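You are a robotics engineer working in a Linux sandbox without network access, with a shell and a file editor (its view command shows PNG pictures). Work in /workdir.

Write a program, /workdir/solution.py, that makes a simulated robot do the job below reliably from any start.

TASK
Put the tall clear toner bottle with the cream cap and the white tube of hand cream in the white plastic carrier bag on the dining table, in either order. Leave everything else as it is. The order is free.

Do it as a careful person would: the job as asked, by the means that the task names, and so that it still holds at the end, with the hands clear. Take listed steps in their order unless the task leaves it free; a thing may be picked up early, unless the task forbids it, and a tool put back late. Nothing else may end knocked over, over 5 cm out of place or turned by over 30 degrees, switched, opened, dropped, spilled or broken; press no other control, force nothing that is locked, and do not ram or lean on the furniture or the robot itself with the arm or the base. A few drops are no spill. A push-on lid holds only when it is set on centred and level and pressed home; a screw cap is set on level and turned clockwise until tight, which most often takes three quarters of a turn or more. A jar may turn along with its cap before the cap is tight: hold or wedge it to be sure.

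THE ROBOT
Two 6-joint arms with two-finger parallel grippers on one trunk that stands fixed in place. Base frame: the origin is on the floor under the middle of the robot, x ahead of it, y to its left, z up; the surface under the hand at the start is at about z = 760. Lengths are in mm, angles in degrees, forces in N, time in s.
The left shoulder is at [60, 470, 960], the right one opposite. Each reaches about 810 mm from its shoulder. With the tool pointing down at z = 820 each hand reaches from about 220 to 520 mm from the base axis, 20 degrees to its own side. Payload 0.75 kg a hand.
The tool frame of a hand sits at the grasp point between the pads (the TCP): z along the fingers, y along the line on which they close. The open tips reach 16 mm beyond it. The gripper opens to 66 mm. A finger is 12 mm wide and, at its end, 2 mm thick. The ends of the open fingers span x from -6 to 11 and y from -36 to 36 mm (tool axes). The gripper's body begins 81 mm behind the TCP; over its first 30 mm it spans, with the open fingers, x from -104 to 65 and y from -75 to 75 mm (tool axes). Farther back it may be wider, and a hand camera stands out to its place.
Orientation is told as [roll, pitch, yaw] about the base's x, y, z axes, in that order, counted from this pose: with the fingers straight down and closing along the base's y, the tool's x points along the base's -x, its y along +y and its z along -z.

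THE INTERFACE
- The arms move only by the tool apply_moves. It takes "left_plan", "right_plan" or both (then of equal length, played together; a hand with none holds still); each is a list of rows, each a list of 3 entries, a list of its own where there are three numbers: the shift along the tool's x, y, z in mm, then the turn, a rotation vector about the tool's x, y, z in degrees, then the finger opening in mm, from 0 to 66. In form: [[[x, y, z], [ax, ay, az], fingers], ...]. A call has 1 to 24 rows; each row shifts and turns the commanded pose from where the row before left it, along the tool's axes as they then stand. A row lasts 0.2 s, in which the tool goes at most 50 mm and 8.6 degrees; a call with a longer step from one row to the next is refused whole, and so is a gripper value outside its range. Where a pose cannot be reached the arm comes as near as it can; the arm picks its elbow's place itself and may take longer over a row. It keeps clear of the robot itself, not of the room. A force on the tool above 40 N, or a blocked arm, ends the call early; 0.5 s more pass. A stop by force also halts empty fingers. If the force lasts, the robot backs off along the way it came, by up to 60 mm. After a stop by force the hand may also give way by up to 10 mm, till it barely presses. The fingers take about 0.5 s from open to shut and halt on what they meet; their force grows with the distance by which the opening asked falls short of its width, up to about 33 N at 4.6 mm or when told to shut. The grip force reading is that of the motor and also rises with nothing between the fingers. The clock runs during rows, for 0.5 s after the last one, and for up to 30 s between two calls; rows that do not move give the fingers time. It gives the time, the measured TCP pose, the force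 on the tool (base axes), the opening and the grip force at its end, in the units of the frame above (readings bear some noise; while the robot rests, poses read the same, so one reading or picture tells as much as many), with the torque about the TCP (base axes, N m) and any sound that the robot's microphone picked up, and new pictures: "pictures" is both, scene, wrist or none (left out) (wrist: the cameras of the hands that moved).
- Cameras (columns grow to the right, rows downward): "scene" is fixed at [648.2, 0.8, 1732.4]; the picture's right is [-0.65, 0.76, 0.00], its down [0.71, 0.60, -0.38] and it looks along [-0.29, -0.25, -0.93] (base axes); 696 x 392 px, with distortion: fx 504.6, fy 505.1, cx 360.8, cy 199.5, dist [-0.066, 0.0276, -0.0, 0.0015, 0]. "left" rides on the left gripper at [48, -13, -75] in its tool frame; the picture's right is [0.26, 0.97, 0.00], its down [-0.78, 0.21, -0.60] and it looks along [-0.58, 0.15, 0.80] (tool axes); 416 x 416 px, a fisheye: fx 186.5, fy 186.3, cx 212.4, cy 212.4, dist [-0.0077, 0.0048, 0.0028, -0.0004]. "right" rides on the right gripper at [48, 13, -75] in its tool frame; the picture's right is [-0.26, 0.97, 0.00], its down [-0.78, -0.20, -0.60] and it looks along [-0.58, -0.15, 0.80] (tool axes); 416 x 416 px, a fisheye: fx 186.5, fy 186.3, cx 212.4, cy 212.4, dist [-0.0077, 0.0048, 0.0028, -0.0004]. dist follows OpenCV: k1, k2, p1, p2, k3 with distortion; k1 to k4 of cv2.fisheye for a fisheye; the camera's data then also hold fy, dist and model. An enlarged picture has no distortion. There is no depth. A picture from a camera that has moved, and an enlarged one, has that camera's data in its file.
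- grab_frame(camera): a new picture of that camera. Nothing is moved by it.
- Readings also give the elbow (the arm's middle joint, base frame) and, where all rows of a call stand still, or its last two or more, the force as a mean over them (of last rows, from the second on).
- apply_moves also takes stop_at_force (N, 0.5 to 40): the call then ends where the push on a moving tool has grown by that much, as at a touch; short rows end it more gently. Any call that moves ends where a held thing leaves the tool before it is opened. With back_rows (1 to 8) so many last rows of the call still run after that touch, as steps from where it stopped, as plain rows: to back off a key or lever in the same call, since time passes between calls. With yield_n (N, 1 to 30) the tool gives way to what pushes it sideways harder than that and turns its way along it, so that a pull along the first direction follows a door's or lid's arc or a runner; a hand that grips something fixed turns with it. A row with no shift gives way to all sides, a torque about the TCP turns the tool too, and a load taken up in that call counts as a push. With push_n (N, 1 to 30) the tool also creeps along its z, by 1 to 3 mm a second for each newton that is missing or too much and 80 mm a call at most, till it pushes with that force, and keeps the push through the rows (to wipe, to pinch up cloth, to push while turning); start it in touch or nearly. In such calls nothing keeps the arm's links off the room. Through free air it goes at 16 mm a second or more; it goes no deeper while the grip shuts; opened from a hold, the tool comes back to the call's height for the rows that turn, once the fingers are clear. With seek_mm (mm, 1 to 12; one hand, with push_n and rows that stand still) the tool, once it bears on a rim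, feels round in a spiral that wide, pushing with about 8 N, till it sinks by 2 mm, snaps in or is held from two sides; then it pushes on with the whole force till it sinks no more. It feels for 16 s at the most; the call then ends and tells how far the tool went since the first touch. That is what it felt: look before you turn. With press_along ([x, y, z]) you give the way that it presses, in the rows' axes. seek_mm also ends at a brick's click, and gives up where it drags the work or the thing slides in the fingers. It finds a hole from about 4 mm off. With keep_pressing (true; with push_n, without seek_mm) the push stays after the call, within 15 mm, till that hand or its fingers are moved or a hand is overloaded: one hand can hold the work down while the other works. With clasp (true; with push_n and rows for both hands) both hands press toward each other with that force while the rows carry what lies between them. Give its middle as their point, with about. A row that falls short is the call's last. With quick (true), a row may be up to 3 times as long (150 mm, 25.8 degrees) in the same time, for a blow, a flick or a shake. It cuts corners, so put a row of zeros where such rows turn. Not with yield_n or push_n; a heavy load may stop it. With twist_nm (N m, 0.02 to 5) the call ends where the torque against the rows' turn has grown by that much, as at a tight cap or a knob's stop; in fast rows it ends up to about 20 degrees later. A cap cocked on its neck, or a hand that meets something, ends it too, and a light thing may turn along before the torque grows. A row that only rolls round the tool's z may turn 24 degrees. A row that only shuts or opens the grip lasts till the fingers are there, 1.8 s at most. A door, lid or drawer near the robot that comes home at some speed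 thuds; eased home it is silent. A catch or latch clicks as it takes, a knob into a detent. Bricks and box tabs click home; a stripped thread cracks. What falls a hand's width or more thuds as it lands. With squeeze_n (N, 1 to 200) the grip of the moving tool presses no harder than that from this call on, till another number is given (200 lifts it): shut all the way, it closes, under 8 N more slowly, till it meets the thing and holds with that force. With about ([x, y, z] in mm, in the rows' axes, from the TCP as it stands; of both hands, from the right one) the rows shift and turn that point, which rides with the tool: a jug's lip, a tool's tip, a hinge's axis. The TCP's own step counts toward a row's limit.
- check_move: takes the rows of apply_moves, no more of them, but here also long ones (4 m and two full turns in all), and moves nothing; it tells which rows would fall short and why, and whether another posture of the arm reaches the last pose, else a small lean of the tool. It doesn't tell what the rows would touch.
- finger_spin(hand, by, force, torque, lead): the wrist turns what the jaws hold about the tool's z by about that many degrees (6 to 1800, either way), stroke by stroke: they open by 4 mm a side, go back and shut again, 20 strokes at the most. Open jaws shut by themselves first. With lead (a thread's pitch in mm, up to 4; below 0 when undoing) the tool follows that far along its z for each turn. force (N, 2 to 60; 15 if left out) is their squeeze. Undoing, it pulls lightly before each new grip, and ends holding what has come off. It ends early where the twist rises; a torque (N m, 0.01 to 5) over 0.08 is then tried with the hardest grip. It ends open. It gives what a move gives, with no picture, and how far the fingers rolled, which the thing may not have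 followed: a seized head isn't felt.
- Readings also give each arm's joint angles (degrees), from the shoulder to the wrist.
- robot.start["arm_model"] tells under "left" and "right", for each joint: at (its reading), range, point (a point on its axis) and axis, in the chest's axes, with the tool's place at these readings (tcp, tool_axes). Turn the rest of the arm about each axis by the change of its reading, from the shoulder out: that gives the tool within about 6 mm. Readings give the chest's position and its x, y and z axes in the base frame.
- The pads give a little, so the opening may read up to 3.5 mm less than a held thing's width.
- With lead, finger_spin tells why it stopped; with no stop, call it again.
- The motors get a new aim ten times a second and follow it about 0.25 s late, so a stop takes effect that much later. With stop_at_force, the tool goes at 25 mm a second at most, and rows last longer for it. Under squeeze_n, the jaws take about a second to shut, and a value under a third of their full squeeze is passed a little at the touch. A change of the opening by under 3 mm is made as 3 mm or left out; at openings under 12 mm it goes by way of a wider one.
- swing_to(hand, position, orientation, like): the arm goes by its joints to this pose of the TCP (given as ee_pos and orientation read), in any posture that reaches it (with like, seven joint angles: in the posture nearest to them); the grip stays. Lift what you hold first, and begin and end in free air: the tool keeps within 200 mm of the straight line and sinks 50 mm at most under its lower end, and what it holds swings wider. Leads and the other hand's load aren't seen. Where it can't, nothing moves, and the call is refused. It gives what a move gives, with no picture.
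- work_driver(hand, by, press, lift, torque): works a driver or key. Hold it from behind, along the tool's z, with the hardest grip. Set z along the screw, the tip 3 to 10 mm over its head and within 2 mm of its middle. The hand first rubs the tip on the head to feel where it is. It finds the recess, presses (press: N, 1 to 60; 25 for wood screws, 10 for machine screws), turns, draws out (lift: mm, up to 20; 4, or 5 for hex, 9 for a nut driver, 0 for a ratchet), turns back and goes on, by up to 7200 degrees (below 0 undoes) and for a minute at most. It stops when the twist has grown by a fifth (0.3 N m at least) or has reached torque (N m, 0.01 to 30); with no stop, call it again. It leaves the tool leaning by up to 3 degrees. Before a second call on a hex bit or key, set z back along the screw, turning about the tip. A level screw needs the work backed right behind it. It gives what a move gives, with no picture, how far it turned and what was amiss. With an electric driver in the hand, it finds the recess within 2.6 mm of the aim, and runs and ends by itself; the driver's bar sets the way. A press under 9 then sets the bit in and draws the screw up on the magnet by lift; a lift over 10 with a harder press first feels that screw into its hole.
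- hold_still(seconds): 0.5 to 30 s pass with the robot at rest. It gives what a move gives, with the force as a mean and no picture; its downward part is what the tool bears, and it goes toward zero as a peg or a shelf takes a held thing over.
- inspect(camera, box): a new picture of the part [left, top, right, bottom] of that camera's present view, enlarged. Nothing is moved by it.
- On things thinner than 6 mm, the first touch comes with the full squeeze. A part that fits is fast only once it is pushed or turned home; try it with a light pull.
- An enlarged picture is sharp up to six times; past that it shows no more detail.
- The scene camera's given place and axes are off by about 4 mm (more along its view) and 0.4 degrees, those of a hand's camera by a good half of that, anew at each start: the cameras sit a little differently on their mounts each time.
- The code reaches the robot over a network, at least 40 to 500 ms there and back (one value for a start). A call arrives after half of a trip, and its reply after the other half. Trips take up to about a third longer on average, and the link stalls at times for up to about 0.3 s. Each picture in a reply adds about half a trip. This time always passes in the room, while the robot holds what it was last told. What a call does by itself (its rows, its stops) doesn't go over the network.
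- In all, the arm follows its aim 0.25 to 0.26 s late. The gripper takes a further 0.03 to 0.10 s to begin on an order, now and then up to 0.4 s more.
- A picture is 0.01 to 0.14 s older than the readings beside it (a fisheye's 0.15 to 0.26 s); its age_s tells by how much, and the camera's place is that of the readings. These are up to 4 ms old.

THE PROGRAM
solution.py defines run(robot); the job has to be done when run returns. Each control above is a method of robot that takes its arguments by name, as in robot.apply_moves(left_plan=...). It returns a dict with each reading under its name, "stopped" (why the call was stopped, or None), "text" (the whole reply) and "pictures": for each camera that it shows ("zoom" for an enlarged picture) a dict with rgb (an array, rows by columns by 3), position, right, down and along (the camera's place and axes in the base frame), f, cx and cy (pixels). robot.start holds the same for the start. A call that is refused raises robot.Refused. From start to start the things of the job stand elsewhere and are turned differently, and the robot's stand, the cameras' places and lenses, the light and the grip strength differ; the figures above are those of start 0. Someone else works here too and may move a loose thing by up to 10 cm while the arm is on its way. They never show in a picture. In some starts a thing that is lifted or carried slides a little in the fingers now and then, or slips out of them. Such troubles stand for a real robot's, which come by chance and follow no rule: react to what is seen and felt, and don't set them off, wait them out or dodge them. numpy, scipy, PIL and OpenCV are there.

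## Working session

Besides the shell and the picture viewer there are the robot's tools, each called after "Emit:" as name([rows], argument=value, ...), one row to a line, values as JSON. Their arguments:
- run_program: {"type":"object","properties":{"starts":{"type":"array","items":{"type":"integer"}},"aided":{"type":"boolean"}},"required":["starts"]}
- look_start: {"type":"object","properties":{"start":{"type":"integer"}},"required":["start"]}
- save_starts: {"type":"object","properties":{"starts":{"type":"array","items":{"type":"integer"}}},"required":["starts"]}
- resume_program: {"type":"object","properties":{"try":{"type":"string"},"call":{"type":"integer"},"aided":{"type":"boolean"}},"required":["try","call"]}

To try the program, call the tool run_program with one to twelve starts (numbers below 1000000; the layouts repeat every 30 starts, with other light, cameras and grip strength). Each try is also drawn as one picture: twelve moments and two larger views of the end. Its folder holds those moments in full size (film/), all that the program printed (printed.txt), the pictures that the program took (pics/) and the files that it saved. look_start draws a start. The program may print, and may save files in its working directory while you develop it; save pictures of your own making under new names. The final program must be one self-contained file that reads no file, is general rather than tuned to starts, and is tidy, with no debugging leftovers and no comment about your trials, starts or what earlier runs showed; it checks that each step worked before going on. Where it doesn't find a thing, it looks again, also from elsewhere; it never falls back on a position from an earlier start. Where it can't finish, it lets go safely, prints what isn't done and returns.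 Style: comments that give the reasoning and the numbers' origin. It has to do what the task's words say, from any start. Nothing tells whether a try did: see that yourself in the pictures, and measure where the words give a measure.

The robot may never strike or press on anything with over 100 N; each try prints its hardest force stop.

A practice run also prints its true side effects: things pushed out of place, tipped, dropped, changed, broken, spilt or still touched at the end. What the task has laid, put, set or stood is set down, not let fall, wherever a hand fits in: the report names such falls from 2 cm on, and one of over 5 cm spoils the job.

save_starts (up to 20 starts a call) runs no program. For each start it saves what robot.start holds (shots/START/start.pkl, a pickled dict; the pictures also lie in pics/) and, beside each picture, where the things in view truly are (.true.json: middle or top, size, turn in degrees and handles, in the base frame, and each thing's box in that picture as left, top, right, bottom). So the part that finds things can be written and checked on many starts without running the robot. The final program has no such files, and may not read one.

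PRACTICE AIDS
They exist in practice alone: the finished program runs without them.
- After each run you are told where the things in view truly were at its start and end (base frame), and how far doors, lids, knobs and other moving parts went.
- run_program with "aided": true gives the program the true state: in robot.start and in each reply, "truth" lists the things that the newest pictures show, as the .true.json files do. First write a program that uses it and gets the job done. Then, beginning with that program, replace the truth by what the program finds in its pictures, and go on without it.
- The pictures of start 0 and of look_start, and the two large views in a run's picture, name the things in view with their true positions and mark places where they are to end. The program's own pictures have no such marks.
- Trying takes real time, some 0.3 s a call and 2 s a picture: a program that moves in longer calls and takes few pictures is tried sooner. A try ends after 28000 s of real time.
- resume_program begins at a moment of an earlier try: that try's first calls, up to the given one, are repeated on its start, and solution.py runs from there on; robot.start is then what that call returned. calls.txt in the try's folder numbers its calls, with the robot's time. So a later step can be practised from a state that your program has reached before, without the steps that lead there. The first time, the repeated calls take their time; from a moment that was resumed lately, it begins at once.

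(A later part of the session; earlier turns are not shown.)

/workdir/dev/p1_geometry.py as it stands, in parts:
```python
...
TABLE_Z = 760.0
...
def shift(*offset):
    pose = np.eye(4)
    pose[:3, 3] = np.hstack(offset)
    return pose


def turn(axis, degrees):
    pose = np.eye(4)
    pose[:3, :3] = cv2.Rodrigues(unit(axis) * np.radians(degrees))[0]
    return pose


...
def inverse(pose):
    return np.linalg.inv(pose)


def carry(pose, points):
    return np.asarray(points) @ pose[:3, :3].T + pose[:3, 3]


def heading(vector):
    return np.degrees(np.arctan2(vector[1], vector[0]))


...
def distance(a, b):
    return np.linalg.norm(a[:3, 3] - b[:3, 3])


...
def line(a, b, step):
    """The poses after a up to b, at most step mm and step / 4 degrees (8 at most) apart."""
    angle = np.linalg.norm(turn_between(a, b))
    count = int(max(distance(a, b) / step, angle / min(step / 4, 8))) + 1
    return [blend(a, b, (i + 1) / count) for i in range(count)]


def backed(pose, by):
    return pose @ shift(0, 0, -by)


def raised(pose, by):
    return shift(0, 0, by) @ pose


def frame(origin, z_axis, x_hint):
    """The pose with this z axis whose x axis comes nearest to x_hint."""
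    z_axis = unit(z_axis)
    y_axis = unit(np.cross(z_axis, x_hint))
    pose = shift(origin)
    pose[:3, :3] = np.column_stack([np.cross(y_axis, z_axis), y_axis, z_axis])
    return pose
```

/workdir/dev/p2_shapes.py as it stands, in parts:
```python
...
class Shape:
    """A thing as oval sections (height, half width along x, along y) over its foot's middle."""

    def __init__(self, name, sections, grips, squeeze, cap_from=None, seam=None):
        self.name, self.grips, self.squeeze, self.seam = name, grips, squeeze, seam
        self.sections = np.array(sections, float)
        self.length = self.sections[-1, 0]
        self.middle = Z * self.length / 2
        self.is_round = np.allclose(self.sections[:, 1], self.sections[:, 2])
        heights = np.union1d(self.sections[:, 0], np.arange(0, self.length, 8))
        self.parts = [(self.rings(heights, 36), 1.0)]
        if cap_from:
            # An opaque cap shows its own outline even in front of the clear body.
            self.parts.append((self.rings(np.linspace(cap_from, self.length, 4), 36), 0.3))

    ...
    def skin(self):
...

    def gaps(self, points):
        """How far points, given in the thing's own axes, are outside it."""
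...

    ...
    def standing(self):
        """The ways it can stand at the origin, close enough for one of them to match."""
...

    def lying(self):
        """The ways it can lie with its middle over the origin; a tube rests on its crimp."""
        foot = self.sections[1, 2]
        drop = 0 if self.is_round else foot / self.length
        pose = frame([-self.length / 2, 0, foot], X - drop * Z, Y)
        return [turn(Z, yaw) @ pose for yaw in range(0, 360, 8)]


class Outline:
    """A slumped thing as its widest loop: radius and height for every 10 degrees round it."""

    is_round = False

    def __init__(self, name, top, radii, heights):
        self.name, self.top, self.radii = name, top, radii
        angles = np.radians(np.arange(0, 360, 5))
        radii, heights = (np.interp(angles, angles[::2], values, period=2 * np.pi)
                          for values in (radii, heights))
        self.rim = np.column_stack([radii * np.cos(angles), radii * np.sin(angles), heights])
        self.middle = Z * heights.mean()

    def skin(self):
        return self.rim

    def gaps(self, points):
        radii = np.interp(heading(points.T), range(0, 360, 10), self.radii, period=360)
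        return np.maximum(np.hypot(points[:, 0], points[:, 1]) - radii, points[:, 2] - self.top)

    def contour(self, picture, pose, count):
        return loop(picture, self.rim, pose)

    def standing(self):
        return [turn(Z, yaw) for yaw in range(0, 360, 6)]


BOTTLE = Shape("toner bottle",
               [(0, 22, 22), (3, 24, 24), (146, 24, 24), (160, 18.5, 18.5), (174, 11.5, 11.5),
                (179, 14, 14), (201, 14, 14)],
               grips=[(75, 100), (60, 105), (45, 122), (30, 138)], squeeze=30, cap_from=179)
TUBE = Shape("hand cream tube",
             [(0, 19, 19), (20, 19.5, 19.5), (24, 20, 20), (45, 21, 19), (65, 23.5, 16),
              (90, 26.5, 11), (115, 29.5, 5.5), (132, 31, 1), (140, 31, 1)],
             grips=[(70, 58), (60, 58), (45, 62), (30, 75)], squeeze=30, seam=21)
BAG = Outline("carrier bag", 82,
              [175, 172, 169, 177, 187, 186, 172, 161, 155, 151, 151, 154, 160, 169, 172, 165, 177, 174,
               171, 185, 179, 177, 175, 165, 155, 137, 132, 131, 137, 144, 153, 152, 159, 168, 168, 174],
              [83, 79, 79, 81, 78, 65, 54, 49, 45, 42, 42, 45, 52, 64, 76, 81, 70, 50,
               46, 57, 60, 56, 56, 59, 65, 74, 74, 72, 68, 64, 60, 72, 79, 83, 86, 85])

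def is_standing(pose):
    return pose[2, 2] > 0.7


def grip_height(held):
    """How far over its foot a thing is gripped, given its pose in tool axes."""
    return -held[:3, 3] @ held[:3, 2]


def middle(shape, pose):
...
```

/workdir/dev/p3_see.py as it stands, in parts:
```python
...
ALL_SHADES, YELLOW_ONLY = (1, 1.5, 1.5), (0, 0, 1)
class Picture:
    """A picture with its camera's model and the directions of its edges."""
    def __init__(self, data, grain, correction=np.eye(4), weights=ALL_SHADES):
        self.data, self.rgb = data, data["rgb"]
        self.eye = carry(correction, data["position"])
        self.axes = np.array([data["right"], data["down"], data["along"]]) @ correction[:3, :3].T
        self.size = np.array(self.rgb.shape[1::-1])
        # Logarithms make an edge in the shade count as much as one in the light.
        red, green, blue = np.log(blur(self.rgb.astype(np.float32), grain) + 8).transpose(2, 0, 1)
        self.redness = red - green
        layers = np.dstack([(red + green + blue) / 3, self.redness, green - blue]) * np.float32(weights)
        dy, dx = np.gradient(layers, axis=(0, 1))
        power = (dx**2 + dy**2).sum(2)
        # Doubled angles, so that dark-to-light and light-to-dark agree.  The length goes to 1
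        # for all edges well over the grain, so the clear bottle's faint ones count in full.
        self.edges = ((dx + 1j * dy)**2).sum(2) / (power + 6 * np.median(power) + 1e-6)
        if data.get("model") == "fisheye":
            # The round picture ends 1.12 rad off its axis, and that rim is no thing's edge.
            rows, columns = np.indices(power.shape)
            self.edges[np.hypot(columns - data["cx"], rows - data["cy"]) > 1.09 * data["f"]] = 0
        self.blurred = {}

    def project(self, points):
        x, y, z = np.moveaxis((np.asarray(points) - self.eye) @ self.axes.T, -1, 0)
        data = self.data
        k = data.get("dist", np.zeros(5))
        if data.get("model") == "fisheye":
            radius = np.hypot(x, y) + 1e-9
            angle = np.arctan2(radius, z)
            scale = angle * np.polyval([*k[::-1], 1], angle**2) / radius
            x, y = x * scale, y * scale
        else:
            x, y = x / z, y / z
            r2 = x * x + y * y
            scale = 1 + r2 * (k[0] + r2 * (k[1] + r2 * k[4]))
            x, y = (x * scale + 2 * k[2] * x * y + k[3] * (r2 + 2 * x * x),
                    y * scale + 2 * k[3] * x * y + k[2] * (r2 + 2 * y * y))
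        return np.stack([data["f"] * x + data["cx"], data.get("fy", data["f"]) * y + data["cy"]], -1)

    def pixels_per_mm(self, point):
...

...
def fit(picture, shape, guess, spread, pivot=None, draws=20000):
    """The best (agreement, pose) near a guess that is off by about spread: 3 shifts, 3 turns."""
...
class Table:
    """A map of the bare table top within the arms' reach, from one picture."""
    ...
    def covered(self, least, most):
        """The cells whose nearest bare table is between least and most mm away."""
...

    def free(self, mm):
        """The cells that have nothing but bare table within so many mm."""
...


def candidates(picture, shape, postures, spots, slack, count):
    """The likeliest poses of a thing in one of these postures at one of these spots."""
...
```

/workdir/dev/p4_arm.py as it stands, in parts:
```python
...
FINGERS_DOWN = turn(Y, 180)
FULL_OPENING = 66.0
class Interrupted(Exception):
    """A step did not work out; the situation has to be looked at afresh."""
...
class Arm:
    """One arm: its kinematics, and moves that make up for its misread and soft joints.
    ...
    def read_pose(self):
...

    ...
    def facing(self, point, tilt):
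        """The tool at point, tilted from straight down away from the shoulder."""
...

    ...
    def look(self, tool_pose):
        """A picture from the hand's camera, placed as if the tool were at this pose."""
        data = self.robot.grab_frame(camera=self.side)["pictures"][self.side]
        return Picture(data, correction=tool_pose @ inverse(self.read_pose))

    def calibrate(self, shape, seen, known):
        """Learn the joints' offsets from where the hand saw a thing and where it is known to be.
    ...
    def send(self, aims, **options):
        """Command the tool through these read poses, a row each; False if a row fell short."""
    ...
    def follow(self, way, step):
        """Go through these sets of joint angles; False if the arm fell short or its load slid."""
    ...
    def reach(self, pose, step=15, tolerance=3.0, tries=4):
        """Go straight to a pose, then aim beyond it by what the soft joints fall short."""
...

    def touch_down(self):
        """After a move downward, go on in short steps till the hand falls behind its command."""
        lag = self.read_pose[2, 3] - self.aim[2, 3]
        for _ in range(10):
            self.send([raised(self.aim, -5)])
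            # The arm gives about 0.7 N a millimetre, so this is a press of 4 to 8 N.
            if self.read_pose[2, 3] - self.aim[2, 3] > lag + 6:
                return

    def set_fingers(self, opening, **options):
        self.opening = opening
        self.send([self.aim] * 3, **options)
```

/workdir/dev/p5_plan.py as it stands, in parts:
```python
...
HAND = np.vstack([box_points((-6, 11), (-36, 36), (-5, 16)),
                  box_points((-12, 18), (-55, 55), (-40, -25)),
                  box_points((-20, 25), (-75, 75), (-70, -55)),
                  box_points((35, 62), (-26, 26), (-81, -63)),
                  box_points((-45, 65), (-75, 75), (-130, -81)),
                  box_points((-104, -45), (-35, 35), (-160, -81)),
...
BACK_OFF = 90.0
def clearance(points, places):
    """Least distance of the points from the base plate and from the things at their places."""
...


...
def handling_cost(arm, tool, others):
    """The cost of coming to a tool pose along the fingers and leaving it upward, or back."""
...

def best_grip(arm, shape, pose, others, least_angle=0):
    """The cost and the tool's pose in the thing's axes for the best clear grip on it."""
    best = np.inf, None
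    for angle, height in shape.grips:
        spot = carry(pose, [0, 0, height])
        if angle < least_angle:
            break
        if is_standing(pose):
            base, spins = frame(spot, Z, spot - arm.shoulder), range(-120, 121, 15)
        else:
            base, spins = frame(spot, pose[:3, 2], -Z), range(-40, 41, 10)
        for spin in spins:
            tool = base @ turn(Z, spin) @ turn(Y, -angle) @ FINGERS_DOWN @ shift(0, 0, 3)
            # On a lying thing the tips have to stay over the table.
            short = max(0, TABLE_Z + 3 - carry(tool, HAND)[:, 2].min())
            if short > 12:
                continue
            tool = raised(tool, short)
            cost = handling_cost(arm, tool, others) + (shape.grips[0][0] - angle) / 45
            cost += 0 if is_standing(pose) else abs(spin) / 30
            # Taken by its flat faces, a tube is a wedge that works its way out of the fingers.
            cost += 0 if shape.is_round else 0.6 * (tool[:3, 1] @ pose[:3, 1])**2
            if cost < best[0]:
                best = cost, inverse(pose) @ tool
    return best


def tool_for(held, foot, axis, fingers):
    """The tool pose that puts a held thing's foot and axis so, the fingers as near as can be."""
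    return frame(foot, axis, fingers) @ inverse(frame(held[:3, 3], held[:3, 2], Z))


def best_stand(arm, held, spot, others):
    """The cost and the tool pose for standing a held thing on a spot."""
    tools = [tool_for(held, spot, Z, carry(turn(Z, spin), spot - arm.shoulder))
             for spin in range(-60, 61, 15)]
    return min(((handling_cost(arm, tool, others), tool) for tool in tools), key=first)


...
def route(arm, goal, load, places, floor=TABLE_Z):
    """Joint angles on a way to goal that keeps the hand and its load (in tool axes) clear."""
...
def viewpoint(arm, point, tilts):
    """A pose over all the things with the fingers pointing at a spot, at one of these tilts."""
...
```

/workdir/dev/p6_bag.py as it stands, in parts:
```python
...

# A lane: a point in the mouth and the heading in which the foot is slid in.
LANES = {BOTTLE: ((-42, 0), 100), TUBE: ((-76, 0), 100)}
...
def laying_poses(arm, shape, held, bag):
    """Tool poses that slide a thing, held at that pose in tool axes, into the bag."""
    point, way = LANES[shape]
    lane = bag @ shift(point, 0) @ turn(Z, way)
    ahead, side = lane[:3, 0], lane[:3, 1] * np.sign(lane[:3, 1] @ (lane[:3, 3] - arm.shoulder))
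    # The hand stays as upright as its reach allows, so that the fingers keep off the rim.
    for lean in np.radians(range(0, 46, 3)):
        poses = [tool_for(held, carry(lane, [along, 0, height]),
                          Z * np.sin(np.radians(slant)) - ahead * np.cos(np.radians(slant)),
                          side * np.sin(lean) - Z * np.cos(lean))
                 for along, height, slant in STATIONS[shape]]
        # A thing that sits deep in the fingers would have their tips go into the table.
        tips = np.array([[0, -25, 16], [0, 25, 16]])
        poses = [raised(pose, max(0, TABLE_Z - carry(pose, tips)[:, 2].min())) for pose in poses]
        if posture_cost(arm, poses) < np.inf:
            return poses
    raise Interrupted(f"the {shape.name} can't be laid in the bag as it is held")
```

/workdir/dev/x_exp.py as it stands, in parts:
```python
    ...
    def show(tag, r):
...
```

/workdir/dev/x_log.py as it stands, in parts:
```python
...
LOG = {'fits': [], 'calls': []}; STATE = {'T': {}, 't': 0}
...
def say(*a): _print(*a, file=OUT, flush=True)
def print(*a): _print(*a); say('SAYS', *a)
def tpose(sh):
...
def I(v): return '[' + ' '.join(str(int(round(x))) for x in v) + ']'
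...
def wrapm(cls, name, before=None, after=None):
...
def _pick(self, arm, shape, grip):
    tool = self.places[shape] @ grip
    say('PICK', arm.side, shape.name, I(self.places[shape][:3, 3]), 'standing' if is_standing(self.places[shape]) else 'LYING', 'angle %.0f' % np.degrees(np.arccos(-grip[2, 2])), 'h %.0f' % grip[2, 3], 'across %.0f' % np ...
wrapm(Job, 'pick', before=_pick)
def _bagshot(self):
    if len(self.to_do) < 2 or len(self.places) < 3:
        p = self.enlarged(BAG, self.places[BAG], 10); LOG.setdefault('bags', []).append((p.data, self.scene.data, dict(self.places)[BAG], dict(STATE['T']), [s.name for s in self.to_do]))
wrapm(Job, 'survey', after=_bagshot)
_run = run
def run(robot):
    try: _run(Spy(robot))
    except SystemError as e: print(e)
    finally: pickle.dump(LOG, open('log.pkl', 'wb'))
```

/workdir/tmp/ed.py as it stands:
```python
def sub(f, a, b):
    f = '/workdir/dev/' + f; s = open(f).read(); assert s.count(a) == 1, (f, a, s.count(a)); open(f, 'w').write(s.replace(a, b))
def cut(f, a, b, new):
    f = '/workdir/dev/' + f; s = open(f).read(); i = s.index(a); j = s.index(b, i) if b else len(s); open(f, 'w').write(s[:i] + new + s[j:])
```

```bash
cd /workdir && cat > dev/p7_job.py <<'P'


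# -------------------------------------------------------------------------------- the job

# Agreement that counts as seeing a thing.  Another thing's outline reaches about half of the
# full agreement and mere clutter a third; close to a given pose, clutter stays under a fifth.
SURE, FAIR, LIKELY, FAINT = 0.55, 0.4, 0.2, 0.12
# Where the hands look for what the scene camera misses: the table before either shoulder.
LOOKOUTS = [("right", [560, -250, TABLE_Z]), ("right", [420, -50, TABLE_Z]), ("left", [420, 200, TABLE_Z])]
OVER_ALL = TABLE_Z + BOTTLE.length


class Job:
    """What is known about the table, and the steps that change it."""

    def __init__(self, robot):
        self.robot = robot
        self.left, self.right = Arm(robot, "left"), Arm(robot, "right")
        self.scene = self.table = None
        self.places = {}
        self.to_do = list(THINGS)
        # The arm at work, the thing in its fingers, and that thing's pose in tool axes.
        self.arm = self.load = self.held = None
        # That pose and the opening as the fingers shut, and the spot that the thing came from.
        self.first_held = self.first_width = self.taken_from = None
        # The poses, last first, by which that arm's hand gets out from among the things.
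        self.way_out = []
        self.failed_grips, self.slips = [], 0

    def obstacles(self, shape):
        """What the hand has to keep clear of to grip a thing: all but a bag that it lies on."""
        on_bag = shape in self.places and self.is_over_bag(middle(shape, self.places[shape]))
        return {other: pose for other, pose in self.places.items()
                if other is not shape and not (other is BAG and on_bag)}

    def is_over_bag(self, point):
        return BAG.gaps(carry(inverse(self.places[BAG]), [point]) * [1, 1, 0])[0] < 0

    def is_in_bag(self, shape):
        if shape not in self.places:
            # What was slid under the rim and shows nowhere else is hidden by the film.
            return shape not in self.to_do
        x, y, _ = carry(inverse(self.places[BAG]), middle(shape, self.places[shape]))
        # The tube can drop into the mouth, but the bottle would only lie across it.
        return (MOUTH_X[0] - 10 < x < MOUTH_X[1] + 10 and abs(y) < MOUTH_Y
                and (shape is TUBE or shape not in self.to_do))

    # ----- finding things

    def look_down(self):
        self.scene = Picture(self.robot.grab_frame(camera="scene")["pictures"]["scene"], grain=0.7)

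    def enlarged(self, shape, pose, margin):
        """A close view of a thing from the scene camera, with margin mm round it."""
        pixels = self.scene.project(carry(pose, shape.skin()))
        margin *= self.scene.pixels_per_mm(pose[:3, 3])
        low = np.clip(pixels.min(0) - margin, 0, self.scene.size - 20)
        high = np.clip(pixels.max(0) + margin, low + 20, self.scene.size)
        reply = self.robot.inspect(camera="scene", box=[int(v) for v in (*low, *high)])
        return Picture(reply["pictures"]["zoom"], grain=1.5)

    def find_bag(self, picture, last_seen):
        def refined(guess, bonus=0.0):
            score, pose = fit(picture, BAG, guess, [12, 12, 0, 0, 0, 4], draws=3000)
            return score + bonus, pose

        results = [refined(guess) for guess in
                   candidates(picture, BAG, BAG.standing(), Table(picture).covered(70, 200), 4, 3)]
        if last_seen is not None:
            # A load changes the outline a little, which must not make the bag seem turned.
            results.append(refined(last_seen, bonus=0.1))
        score, pose = max(results, key=first, default=(0, None))
        if score > FAIR:
            self.places[BAG] = pose

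    def find_on_table(self, shape, picture, postures):
        slack = 2.5 if is_standing(postures[0]) else 4
        for guess in candidates(picture, shape, postures, Table(picture).covered(0, 90), slack, 6):
            if clearance(middle(shape, guess)[None], self.places) > 0:
                close, least = (self.enlarged(shape, guess, 35), SURE) if picture is self.scene else (picture, FAIR)
                score, pose = fit(close, shape, guess, [6, 6, 0, 0, 0, spin(shape, guess, 10)], draws=3000)
                if score > least:
                    self.places[shape] = pose
                    return

    def find_in_bag(self, shape, picture):
        bag = self.places[BAG]
        close = (self.enlarged(BAG, bag, 10) if picture is self.scene else picture).yellows()
        spots = self.table.cells.reshape(-1, 3)
        spots = spots[BAG.gaps(carry(inverse(bag), spots)) < 0]
        others = {other: pose for other, pose in self.places.items() if other is not BAG}
        results = [fit(close, shape, guess, [6, 6, 4, 0, 0, 8], draws=2000)
                   for guess in candidates(close, shape, shape.lying(), spots, 3, 4)]
        for score, pose in sorted(results, key=first, reverse=True):
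            if score > FAIR and clearance(middle(shape, pose)[None], others) > 0:
                self.places[shape] = pose
                return

    def search(self, picture):
        """Look in a picture for the things that are still missing, first where they should be."""
        def missing():
            return [shape for shape in THINGS if shape not in self.places]

        for shape in missing():
            if shape not in self.to_do:
                self.find_in_bag(shape, picture)
        for postures in (Shape.standing, Shape.lying):
            for shape in missing():
                self.find_on_table(shape, picture, postures(shape))
        for shape in missing():
            if shape in self.to_do:
                self.find_in_bag(shape, picture)

    def views(self):
        """Pictures of the table: the scene camera's, then the hands' from several places."""
        yield self.scene
        for side, spot in LOOKOUTS:
            arm = getattr(self, side)
            self.travel(arm, viewpoint(arm, np.array(spot), (10, 20, 30, 40)), floor=OVER_ALL)
            picture = arm.look(arm.pose)
            self.park(arm)
            yield picture

    def survey(self):
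        """Get the arms out of the way, find everything afresh, and judge what is left to do."""
        for arm in (self.left, self.right):
            self.park(arm)
        self.look_down()
        self.table = Table(self.scene)
        last_seen, self.places = self.places.get(BAG), {}
        for picture in self.views():
            if BAG not in self.places:
                self.find_bag(picture, last_seen)
            if BAG in self.places:
                self.search(picture)
                if all(shape in self.places for shape in self.to_do):
                    break
        if BAG not in self.places:
            raise Interrupted("the bag is not to be seen")
        self.to_do = [shape for shape in THINGS if not self.is_in_bag(shape)]

    # ----- keeping an eye on them

    def confirm_place(self, shape):
        """Whether the scene camera sees a thing where it was; the arm may be hiding it."""
        known = self.places[shape]
        close, least = self.enlarged(shape, known, 110), FAIR if shape is BAG else SURE
        stayed = fit(close, shape, known, [3, 3, 0, 0, 0, spin(shape, known, 2)], draws=500)[0]
        # Someone may have moved it by up to 100 mm.
        score, pose = fit(close, shape, known, [45, 45, 0, 0, 0, spin(shape, known, 15)])
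        if score > max(least, stayed + 0.1) and distance(pose, known) > 10:
            self.places[shape] = pose
            raise Interrupted(f"the {shape.name} has been moved")
        return stayed > least

    def sight(self, arm, shape, pose, error, confirmed):
        """Where the hand's camera sees a thing that should be within about error mm of pose."""
        picture = arm.look(arm.pose)
        if shape is not BAG and self.is_over_bag(middle(shape, pose)):
            picture = picture.yellows()
        score, seen = fit(picture, shape, pose, [error, error, error / 3, 2.5, 2.5, spin(shape, pose, 4)])
        if score < (FAINT if confirmed else LIKELY):
            raise Interrupted(f"the {arm.side} hand does not see the {shape.name} where it was")
        return seen

    def take_bearings(self, arm, shape, tilts):
        """Calibrate an arm from above, where its errors can't yet knock anything over."""
        known = self.places[shape]
        self.travel(arm, viewpoint(arm, middle(shape, known), tilts))
        arm.calibrate(shape, self.sight(arm, shape, known, 20, self.confirm_place(shape)), known)

    def check_grip(self):
        """Measure how the thing sits in the fingers now, and whether it still does."""
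        shape, picture = self.load, self.arm.look(np.eye(4))
        # It may have slid down by any length, and a tube may have turned flat between the pads.
        guesses = [self.held] + ([] if shape.is_round else [frame(self.held[:3, 3], self.held[:3, 2], X)])
        results = []
        for guess, slid in product(guesses, np.arange(0, max(1, shape.length - grip_height(self.held)), 20)):
            score, held = fit(picture, shape, guess @ shift(0, 0, -slid),
                              [8, 1.5, 6, 1 if shape.is_round else 8, 8, 1.5], pivot=np.zeros(3), draws=3000)
            results.append((score - 0.03 * bool(slid), held))
        score, held = max(results, key=first)
        # The pads give by 3.5 mm, so fingers that read shut may still have the tube's crimp.
        by_crimp = shape is TUBE and score > FAIR and grip_height(held) < shape.length + 8
        if self.arm.width < 3 and not by_crimp:
            self.load = None
            raise Interrupted(f"the {shape.name} is not in the fingers")
        if score > FAINT:
            # Things slide down in the fingers, never up.
            self.held = held @ shift(0, 0, min(0, grip_height(held) - grip_height(self.held)))

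    def has_slipped(self):
        """Whether the load has moved by twice what the measurement is good for: 5 mm, 6 degrees."""
        slid = grip_height(self.held) - grip_height(self.first_held)
        swung = np.degrees(np.arccos(min(1, self.held[:3, 2] @ self.first_held[:3, 2])))
        # The fingers also close in on a tube that merely turns, so only the bottle's width tells.
        closed = self.first_width - self.arm.width if self.load.is_round else 0
        # What keeps slipping a little is taken as it is in the end, and not gripped for ever.
        return max(slid / 10, swung / 12, closed / 2) > max(1, self.slips / 2)

    # ----- moving

    def travel(self, arm, goal, **options):
        for _ in range(3):
            if arm.follow(route(arm, goal, [], self.places, **options), 42):
                return
        raise Interrupted(f"the {arm.side} arm keeps falling short")

    def carry_to(self, goal):
        """Take the load to goal(), which is asked anew whenever the grip has been measured."""
        for _ in range(6):
            load = [carry(self.held, self.load.skin())]
            arrived = self.arm.follow(route(self.arm, goal(), load, self.places), 30)
            self.check_grip()
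            if arrived:
                return
        raise Interrupted(f"the {self.arm.side} arm does not get there with the {self.load.name}")

    def park(self, arm):
        """Beside its own shoulder an arm hides nothing from the scene camera."""
        goal = arm.facing(arm.shoulder + [240, 90 * np.sign(arm.shoulder[1]), 140], 0)
        if distance(arm.pose, goal) > 60:
            self.travel(arm, goal, floor=OVER_ALL)

    def withdraw(self):
        while self.way_out:
            self.arm.reach(self.way_out.pop(), tolerance=10, tries=2)

    def approach(self, arm, shape, grip):
        """Bring the open fingers round a thing, steering by the hand's camera; gives its pose."""
        if arm is self.right and not arm.sightings:
            self.take_bearings(arm, BAG, (10, 20, 30, 40))
        pose = known = self.places[shape]
        self.take_bearings(arm, shape, (50, 40, 30, 20, 10) if is_standing(known) else (10, 20, 30, 40))
        self.travel(arm, backed(pose @ grip, BACK_OFF))
        confirmed = self.confirm_place(shape)
        seen = self.sight(arm, shape, pose, 10, confirmed)
        in_tool = inverse(arm.pose) @ seen
        arm.calibrate(shape, seen, known)
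        seen = arm.pose @ in_tool
        for back in (BACK_OFF - 20, 45, 0):
            # The hand's camera tells best where the thing is, the scene camera how it is turned.
            pose = shift(carry(seen, grip[:3, 3]) - carry(known, grip[:3, 3])) @ known
            if distance(pose, known) > 30:
                raise Interrupted(f"the {shape.name} has been moved")
            self.way_out = [backed(pose @ grip, BACK_OFF)]
            arm.reach(backed(pose @ grip, back))
            if back:
                seen = self.sight(arm, shape, pose, 6, confirmed)
        return pose

    def pick(self, arm, shape, grip):
        self.arm = arm
        self.failed_grips.append(self.places[shape] @ grip)
        if arm.opening < FULL_OPENING:
            arm.set_fingers(FULL_OPENING)
        pose = self.approach(arm, shape, grip)
        arm.set_fingers(0, squeeze_n=SQUEEZE)
        if arm.width < 15:
            self.let_go(FULL_OPENING, self.way_out)
            raise Interrupted(f"the fingers have missed the {shape.name}")
        self.failed_grips.pop()
        self.load, self.first_width = shape, arm.width
        self.held = self.first_held = centred(inverse(arm.pose) @ pose)
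        self.taken_from = self.places.pop(shape)
        self.way_out = [raised(pose @ grip, 40)]
        self.withdraw()
        self.check_grip()
        self.insist_on_grip()

    def insist_on_grip(self):
        """A thing that has slipped is gripped anew; but over the bag, into it is the shorter way."""
        if self.has_slipped() and not self.is_over_bag(self.arm.pose[:3, 3]):
            self.slips += 1
            raise Interrupted(f"the {self.load.name} has slipped in the fingers")

    def let_go(self, opening, way_out):
        self.load, self.way_out = None, way_out
        self.arm.set_fingers(opening)
        self.withdraw()

    def free_spot(self, arm, shape, held, near, reluctance):
        """A spot, or None, where this arm can stand a thing and the right hand can get both.

        Going reluctance mm farther from near counts as much as one unit of awkwardness.
        """
        others = {other: pose for other, pose in self.places.items() if other is not shape}
        spots = self.table.free(70)
        spots = spots[np.all(spots[:, :2] % 40 == 0, axis=1)]
        best = np.inf, None
        for way, spot in sorted(zip(np.linalg.norm(spots - near, axis=1) / reluctance, spots), key=first):
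            if way > best[0]:
                break
            cost, tool = best_stand(arm, held, spot, others)
            if cost + way < best[0] and clearance(carry(tool @ held, shape.skin()), others) > 60:
                cost += best_grip(self.right, shape, tool @ held, others, LAYING_ANGLE)[0]
                if shape is TUBE and BOTTLE in self.to_do and BOTTLE in others:
                    then = {BAG: others[BAG], TUBE: tool @ held}
                    cost += min(4, best_grip(self.right, BOTTLE, others[BOTTLE], then, LAYING_ANGLE)[0])
                best = min(best, (cost + way, spot), key=first)
        return best[1]

    def stand(self, spot):
        self.carry_to(lambda: raised(best_stand(self.arm, self.held, spot, self.places)[1], 60))
        self.set_down(spot)

    def set_down(self, spot):
        """Stand the held thing on a spot just below it, feeling for the table."""
        arm = self.arm
        tool = tool_for(self.held, spot, Z, arm.pose[:3, 2])
        for height in (55, 20):
            if height < (arm.pose @ self.held)[2, 3] - TABLE_Z or height == 20:
                # Should it hang lower than it seems, it merely meets the table sooner.
                with suppress(Interrupted):
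                    arm.reach(raised(tool, height), step=10, tolerance=6, tries=3)
        self.lower_and_let_go()

    def lower_and_let_go(self):
        arm, shape = self.arm, self.load
        arm.touch_down(carry(arm.pose @ self.held, shape.skin())[:, 2].min() - TABLE_Z)
        self.places[shape] = arm.pose @ self.held
        self.let_go(FULL_OPENING, [backed(arm.pose, by) for by in (BACK_OFF, 45)])

    def plan_laying(self):
        self.insist_on_grip()
        return laying_poses(self.arm, self.load, self.held, self.places[BAG])

    def lay_in_bag(self):
        arm, shape = self.arm, self.load
        self.carry_to(lambda: self.plan_laying()[0])
        self.confirm_place(BAG)
        *stations, last = self.plan_laying()
        for pose in stations:
            arm.reach(pose, tolerance=5, tries=3)
            self.way_out.append(pose)
        # The foot is under the rim now; the next survey judges whether it has stayed there.
        self.to_do.remove(shape)
        # If it comes to rest on film or on the other thing before it is flat, it is set down too.
        with suppress(Interrupted):
            arm.reach(last, tolerance=5, tries=2)
        # The first short rise takes up the joints' slack, so that the hand leaves on its line.
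        self.let_go(min(self.first_width + 14, FULL_OPENING),
                    [backed(arm.pose, 110), backed(arm.pose, 50), raised(backed(arm.pose, 8), 14)])

    # ----- deciding

    def grip_on(self, arm, shape, least_angle=0):
        return best_grip(arm, shape, self.places[shape], self.obstacles(shape), least_angle, self.failed_grips)

    def bag_it(self, shape):
        grip = self.grip_on(self.right, shape, LAYING_ANGLE)[1]
        if grip is not None:
            self.pick(self.right, shape, grip)
            self.lay_in_bag()
        return grip is not None

    def move_along(self, shape):
        """Stand a thing where the right hand can get it, and where it is not in the way."""
        options = [(*self.grip_on(arm, shape), arm) for arm in (self.left, self.right)]
        for _, grip, arm in sorted(options, key=first):
            if grip is not None:
                spot = self.free_spot(arm, shape, inverse(grip), self.places[shape][:3, 3], 500)
                if spot is not None:
                    self.pick(arm, shape, grip)
                    self.stand(spot)
                    return True
        return False

    def step(self):
        """Take the next thing to the bag, or else make that possible."""
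        shapes = [shape for shape in self.to_do if shape in self.places]
        if not shapes:
            raise Interrupted(f"the {self.to_do[0].name} is not to be seen")
        if not (self.bag_it(shapes[0]) or any(map(self.move_along, shapes)) or self.bag_it(shapes[-1])):
            raise Interrupted(f"no hand has a clear grip on the {shapes[0].name}")

    def recover(self):
        """After an interruption, get the hand out and stand what it holds on the table."""
        self.withdraw()
        if not self.load:
            return
        self.check_grip()
        pose = self.arm.pose @ self.held
        below = np.append(pose[:2, 3], TABLE_Z)
        if is_standing(pose) and is_standing(self.taken_from) and distance(shift(below), self.taken_from) < 30:
            self.set_down(below)
            return
        # Its hold is doubtful, so the way is kept short.
        spot = self.free_spot(self.arm, self.load, self.held, below, 60)
        if spot is None:
            raise Interrupted(f"there is no room to stand the {self.load.name}")
        self.stand(spot)

    def finish(self):
        """Set down whatever is still held, and get both hands clear."""
        with suppress(Interrupted):
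            self.withdraw()
        with suppress(Interrupted):
            if self.load:
                self.lower_and_let_go()
        for arm in (self.left, self.right):
            with suppress(Interrupted):
                self.park(arm)


def run(robot):
    job = Job(robot)
    # Five rounds do at the worst when all goes well; the rest are for mishaps.
    for _ in range(14):
        try:
            job.recover()
            job.survey()
            if not job.to_do:
                break
            job.step()
        except Interrupted as reason:
            print(f"Looking again, because {reason}.")
    job.finish()
    for shape in THINGS:
        print(f"The {shape.name} is {'NOT ' if shape in job.to_do else ''}in the bag.")
P
python3 - <<'P'
exec(open('/workdir/tmp/ed.py').read())
sub('p2_shapes.py','def __init__(self, name, sections, grips, squeeze, cap_from=None, seam=None):\n        self.name, self.grips, self.squeeze, self.seam = name, grips, squeeze, seam','def __init__(self, name, sections, grips, cap_from=None, seam=None):\n        self.name, self.grips, self.seam = name, grips, seam')
sub('p2_shapes.py',' squeeze=30, cap_from',' cap_from')
sub('p2_shapes.py',' squeeze=30, seam',' seam')
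cut('p2_shapes.py','    def lying(self):','class Outline','''    def lying(self):
        """The ways it can lie with its middle over the origin: a tube flat or on its edge."""
        foot, (_, wide, flat) = self.sections[1, 2], self.sections[-1]
        rests = [(0, Y)] if self.is_round else [(flat - foot, Y), (wide - foot, Z)]
        return [turn(Z, yaw) @ frame([-self.length / 2, 0, foot], [self.length, 0, rise], across)
                for rise, across in rests for yaw in range(0, 360, 8)]


''')
sub('p2_shapes.py','''def is_standing(pose):''','''# The bottle goes first: a tube in the mouth would pull the rim down and lie in its way.
THINGS = (BOTTLE, TUBE)
# Near the gripper's most, in N; both things are capped and take it without harm.
SQUEEZE = 30


def is_standing(pose):''')
sub('p2_shapes.py','''def grip_height(held):''','''def spin(shape, pose, degrees):
    """So many degrees of doubt about a thing's heading, unless its heading doesn't show."""
    return 0 if shape.is_round and is_standing(pose) else degrees


def centred(held):
    """A thing's pose in tool axes once the closing fingers have drawn it into their middle."""
    return frame(held[:3, 3] * [1, 0, 1], held[:3, 2] * [1, 0, 1], held[:3, 0])


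def grip_height(held):''')
sub('p3_see.py','''        self.data, self.rgb = data, data["rgb"]
''','''        self.data, self.rgb, self.correction = data, data["rgb"], correction
''')
sub('p3_see.py','''    def project(self''','''    def yellows(self):
        return Picture(self.data, 2.5, self.correction, YELLOW_ONLY)

    def project(self''')
sub('p4_arm.py','return Picture(data, correction=tool_pose @ inverse(self.read_pose))','return Picture(data, 1.8, tool_pose @ inverse(self.read_pose))')
cut('p4_arm.py','    def touch_down(','    def set_fingers','''    def touch_down(self, height):
        """Go down in short steps, by about height, till the hand stays behind its command."""
        # Till the hand is seen to follow, friction alone may hold it back by 20 mm.
        free_lag = 20
        for _ in range(int(max(height, 0) / 5) + 14):
            before = self.read_pose[2, 3]
            self.send([raised(self.aim, -5)])
            lag = self.read_pose[2, 3] - self.aim[2, 3]
            if before - self.read_pose[2, 3] > 4:
                free_lag = lag
            # The arm gives about 0.7 N a millimetre, so this is a press of 4 to 8 N.
            elif lag > free_lag + 6:
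                return

''')
cut('p5_plan.py','def best_grip(','def tool_for','''def best_grip(arm, shape, pose, others, least_angle=0, failed=()):
    """The cost and the tool's pose in the thing's axes for the best clear grip on it."""
    best = np.inf, None
    for angle, height in shape.grips:
        spot = carry(pose, [0, 0, height])
        if angle < least_angle:
            break
        if is_standing(pose):
            base, sides = frame(spot, Z, spot - arm.shoulder), range(-120, 121, 15)
        else:
            base, sides = frame(spot, pose[:3, 2], -Z), range(-40, 41, 10)
        for side in sides:
            tool = base @ turn(Z, side) @ turn(Y, -angle) @ FINGERS_DOWN @ shift(0, 0, 3)
            # On a lying thing the tips have to stay over the table.
            short = max(0, TABLE_Z + 3 - carry(tool, HAND)[:, 2].min())
            if short > 12:
                continue
            tool = raised(tool, short)
            cost = handling_cost(arm, tool, others) + (shape.grips[0][0] - angle) / 45
            cost += 0 if is_standing(pose) else abs(side) / 30
            # Taken by its flat faces, a tube is a wedge that works its way out of the fingers.
            cost += 0 if shape.is_round else 0.6 * (tool[:3, 1] @ pose[:3, 1])**2
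            # Where a try has failed, another way in is better.
            cost += sum(distance(backed(tool, BACK_OFF), backed(other, BACK_OFF)) < 30 for other in failed)
            if cost < best[0]:
                best = cost, inverse(pose) @ tool
    return best


''')
sub('p5_plan.py','''carry(turn(Z, spin), spot - arm.shoulder))
             for spin in range''','''carry(turn(Z, side), spot - arm.shoulder))
             for side in range''')
sub('p6_bag.py','''# A lane:''','''# The mouth's extent in the bag's axes.
MOUTH_X, MOUTH_Y = (-120, 15), 62
# Gripped at less than this angle to its axis, a thing would bring the hand down on the bag.
LAYING_ANGLE = 60
# A lane:''')
sub('p6_bag.py','''    point, way = LANES[shape]
''','''    # Swung by over 45 degrees from square to the fingers, it would take the hand into the table.
    if not -0.7 < held[2, 2] < 0.2:
        raise Interrupted(f"the {shape.name} has swung round in the fingers")
    point, way = LANES[shape]
''')
sub('x_log.py',"self.others(shape)))","self.obstacles(shape)))")
cut('x_log.py','def _bagshot','_run = run','''def _bagshot(self):
    say('SURVEY', [(s.name[:3], I(carry(inverse(self.places[BAG]), middle(s, p)))) for s, p in self.places.items() if s is not BAG], 'bag', I(self.places[BAG][:3, 3]), 'yaw %.0f' % heading(self.places[BAG][:3, 0]), 'todo', [s.name[:3] for s in self.to_do])
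    if len(self.to_do) < 2 or len(self.places) < 3:
        p = self.enlarged(BAG, self.places[BAG], 10); LOG.setdefault('bags', []).append((p.data, self.scene.data, dict(self.places)[BAG], dict(STATE['T']), [s.name for s in self.to_do]))
wrapm(Job, 'survey', after=_bagshot)
''')
sub('x_log.py',"    except SystemError as e: print(e)\n","")
P
cat > tmp/t2.py <<'P'
exec(open('/workdir/tmp/lib.py').read())
for s in (map(int,sys.argv[1:]) if sys.argv[1:] else range(30)):
    class R: start=pickle.load(open(f'shots/{s}/start.pkl','rb'))
    T=json.load(open(f'shots/{s}/pics/000_scene.true.json')); T=T if isinstance(T,list) else T['things']; T={t['name']:t for t in T}
    j=Job(R); j.places={BAG:shift(T['plastic carrier bag']['centre'][:2],760),BOTTLE:tpose(T,BOTTLE),TUBE:tpose(T,TUBE)}
    j.table=Table(Picture(R.start['pictures']['scene'],.7)); j.table.bare[:]=False; c=j.table.cells; j.table.bare=(c[...,0]>200)&(c[...,0]<600)&(c[...,1]<200)&(BAG.gaps(carry(inverse(j.places[BAG]),c.reshape(-1,3))).reshape(c.shape[:2])>0)
    out=[]
    def pick(arm,shape,grip):
        tool=j.places[shape]@grip; out.append(f"{arm.side[0]} {shape.name[:4]} a{np.degrees(np.arccos(-grip[2,2])):.0f} c{handling_cost(arm,tool,j.obstacles(shape)):.1f}"); viewpoint(j.right,middle(BAG,j.places[BAG]),(10,20,30,40)); viewpoint(arm,middle(shape,j.places[shape]),(50,40,30,20,10))
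        j.arm,j.load,j.held=arm,shape,inverse(grip); del j.places[shape]
    def lay(): w=laying_poses(j.right,j.load,j.held,j.places[BAG]); out.append('bag lean %.0f |'%np.degrees(np.arcsin(abs(w[-1][2,1])))); j.to_do.remove(j.load)
    def stand(spot): j.places[j.load]=best_stand(j.arm,j.held,spot,j.places)[1]@j.held; out.append(f'{spot[:2]} |')
    j.pick,j.lay_in_bag,j.stand=pick,lay,stand
    t=time.time()
    try:
        for _ in range(5):
            if j.to_do: j.step()
    except Interrupted as e: out.append(str(e))
    print(s,j.places[BAG][0,3],*out,'%.1fs'%(time.time()-t))
P
bash dev/mk.sh x_log.py && python3 tmp/t2.py
```

```text
0 644.0 r tone a60 c1.2 bag lean 9 | r hand a60 c0.0 bag lean 0 | 0.0s
1 644.0 r tone a75 c1.2 bag lean 12 | r hand a70 c0.8 bag lean 3 | 0.0s
2 644.0 r tone a75 c1.1 bag lean 12 | l hand a60 c0.4 [440.  80.] | r hand a70 c0.0 bag lean 3 | 0.4s
3 644.0 r tone a75 c0.6 bag lean 18 | r hand a70 c0.8 bag lean 9 | 0.0s
4 694.0 r tone a75 c1.2 bag lean 24 | r hand a70 c0.1 bag lean 15 | 0.0s
5 644.0 r tone a60 c0.2 bag lean 12 | r hand a70 c0.1 bag lean 3 | 0.0s
6 644.0 r tone a60 c2.2 bag lean 12 | r hand a70 c1.3 bag lean 3 | 0.0s
7 644.0 r tone a60 c2.3 bag lean 9 | r hand a60 c0.7 bag lean 0 | 0.0s
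8 644.0 r tone a60 c1.2 bag lean 9 | r hand a70 c0.1 bag lean 0 | 0.0s
9 644.0 r tone a75 c0.0 bag lean 12 | r hand a70 c0.3 bag lean 3 | 0.0s
10 644.0 r tone a75 c1.2 bag lean 9 | r hand a70 c0.1 bag lean 0 | 0.0s
11 644.0 r tone a60 c2.1 bag lean 12 | l hand a70 c0.8 [440.  80.] | r hand a70 c0.0 bag lean 3 | 0.6s
12 644.0 r tone a75 c0.4 bag lean 12 | l hand a70 c0.0 [480.  40.] | r hand a70 c0.0 bag lean 3 | 0.4s
13 694.0 r tone a75 c0.0 bag lean 24 | l hand a70 c0.0 [440.  80.] | r hand a70 c0.0 bag lean 15 | 0.5s
14 644.0 r tone a75 c0.0 bag lean 12 | r hand a70 c0.3 bag lean 3 | 0.0s
15 644.0 r tone a60 c3.4 bag lean 12 | r hand a70 c0.7 bag lean 3 | 0.0s
16 644.0 r tone a75 c0.0 bag lean 12 | l hand a70 c0.0 [480.  40.] | r hand a70 c0.0 bag lean 3 | 0.3s
17 644.0 r tone a60 c2.4 bag lean 9 | r hand a70 c0.6 bag lean 0 | 0.0s
18 644.0 r tone a75 c1.4 bag lean 18 | l hand a70 c0.0 [440.  80.] | r hand a70 c0.0 bag lean 9 | 0.5s
19 644.0 r tone a60 c0.4 bag lean 12 | r hand a70 c1.3 bag lean 3 | 0.0s
20 644.0 l tone a75 c0.9 [440.  80.] | r tone a75 c0.0 bag lean 18 | l hand a70 c0.0 [440.  80.] | r hand a70 c0.0 bag lean 9 | 0.6s
21 644.0 r tone a75 c0.7 bag lean 12 | l hand a70 c0.8 [440.  80.] | r hand a70 c0.0 bag lean 3 | 0.6s
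22 644.0 r tone a75 c0.0 bag lean 12 | l hand a70 c0.0 [480.  40.] | r hand a70 c0.0 bag lean 3 | 0.5s
23 644.0 r tone a75 c0.0 bag lean 9 | r hand a70 c0.0 bag lean 0 | 0.0s
24 644.0 r tone a60 c0.9 bag lean 12 | r hand a70 c0.0 bag lean 3 | 0.0s
25 644.0 r tone a75 c2.7 bag lean 18 | r hand a70 c0.0 bag lean 9 | 0.0s
26 644.0 r tone a75 c1.7 bag lean 12 | r hand a70 c0.1 bag lean 3 | 0.0s
27 644.0 r tone a75 c0.6 bag lean 9 | r hand a70 c2.7 bag lean 0 | 0.0s
28 644.0 r tone a75 c1.1 bag lean 18 | r hand a70 c0.4 bag lean 9 | 0.0s
29 644.0 r tone a60 c0.7 bag lean 12 | r hand a70 c0.3 bag lean 3 | 0.0s
```

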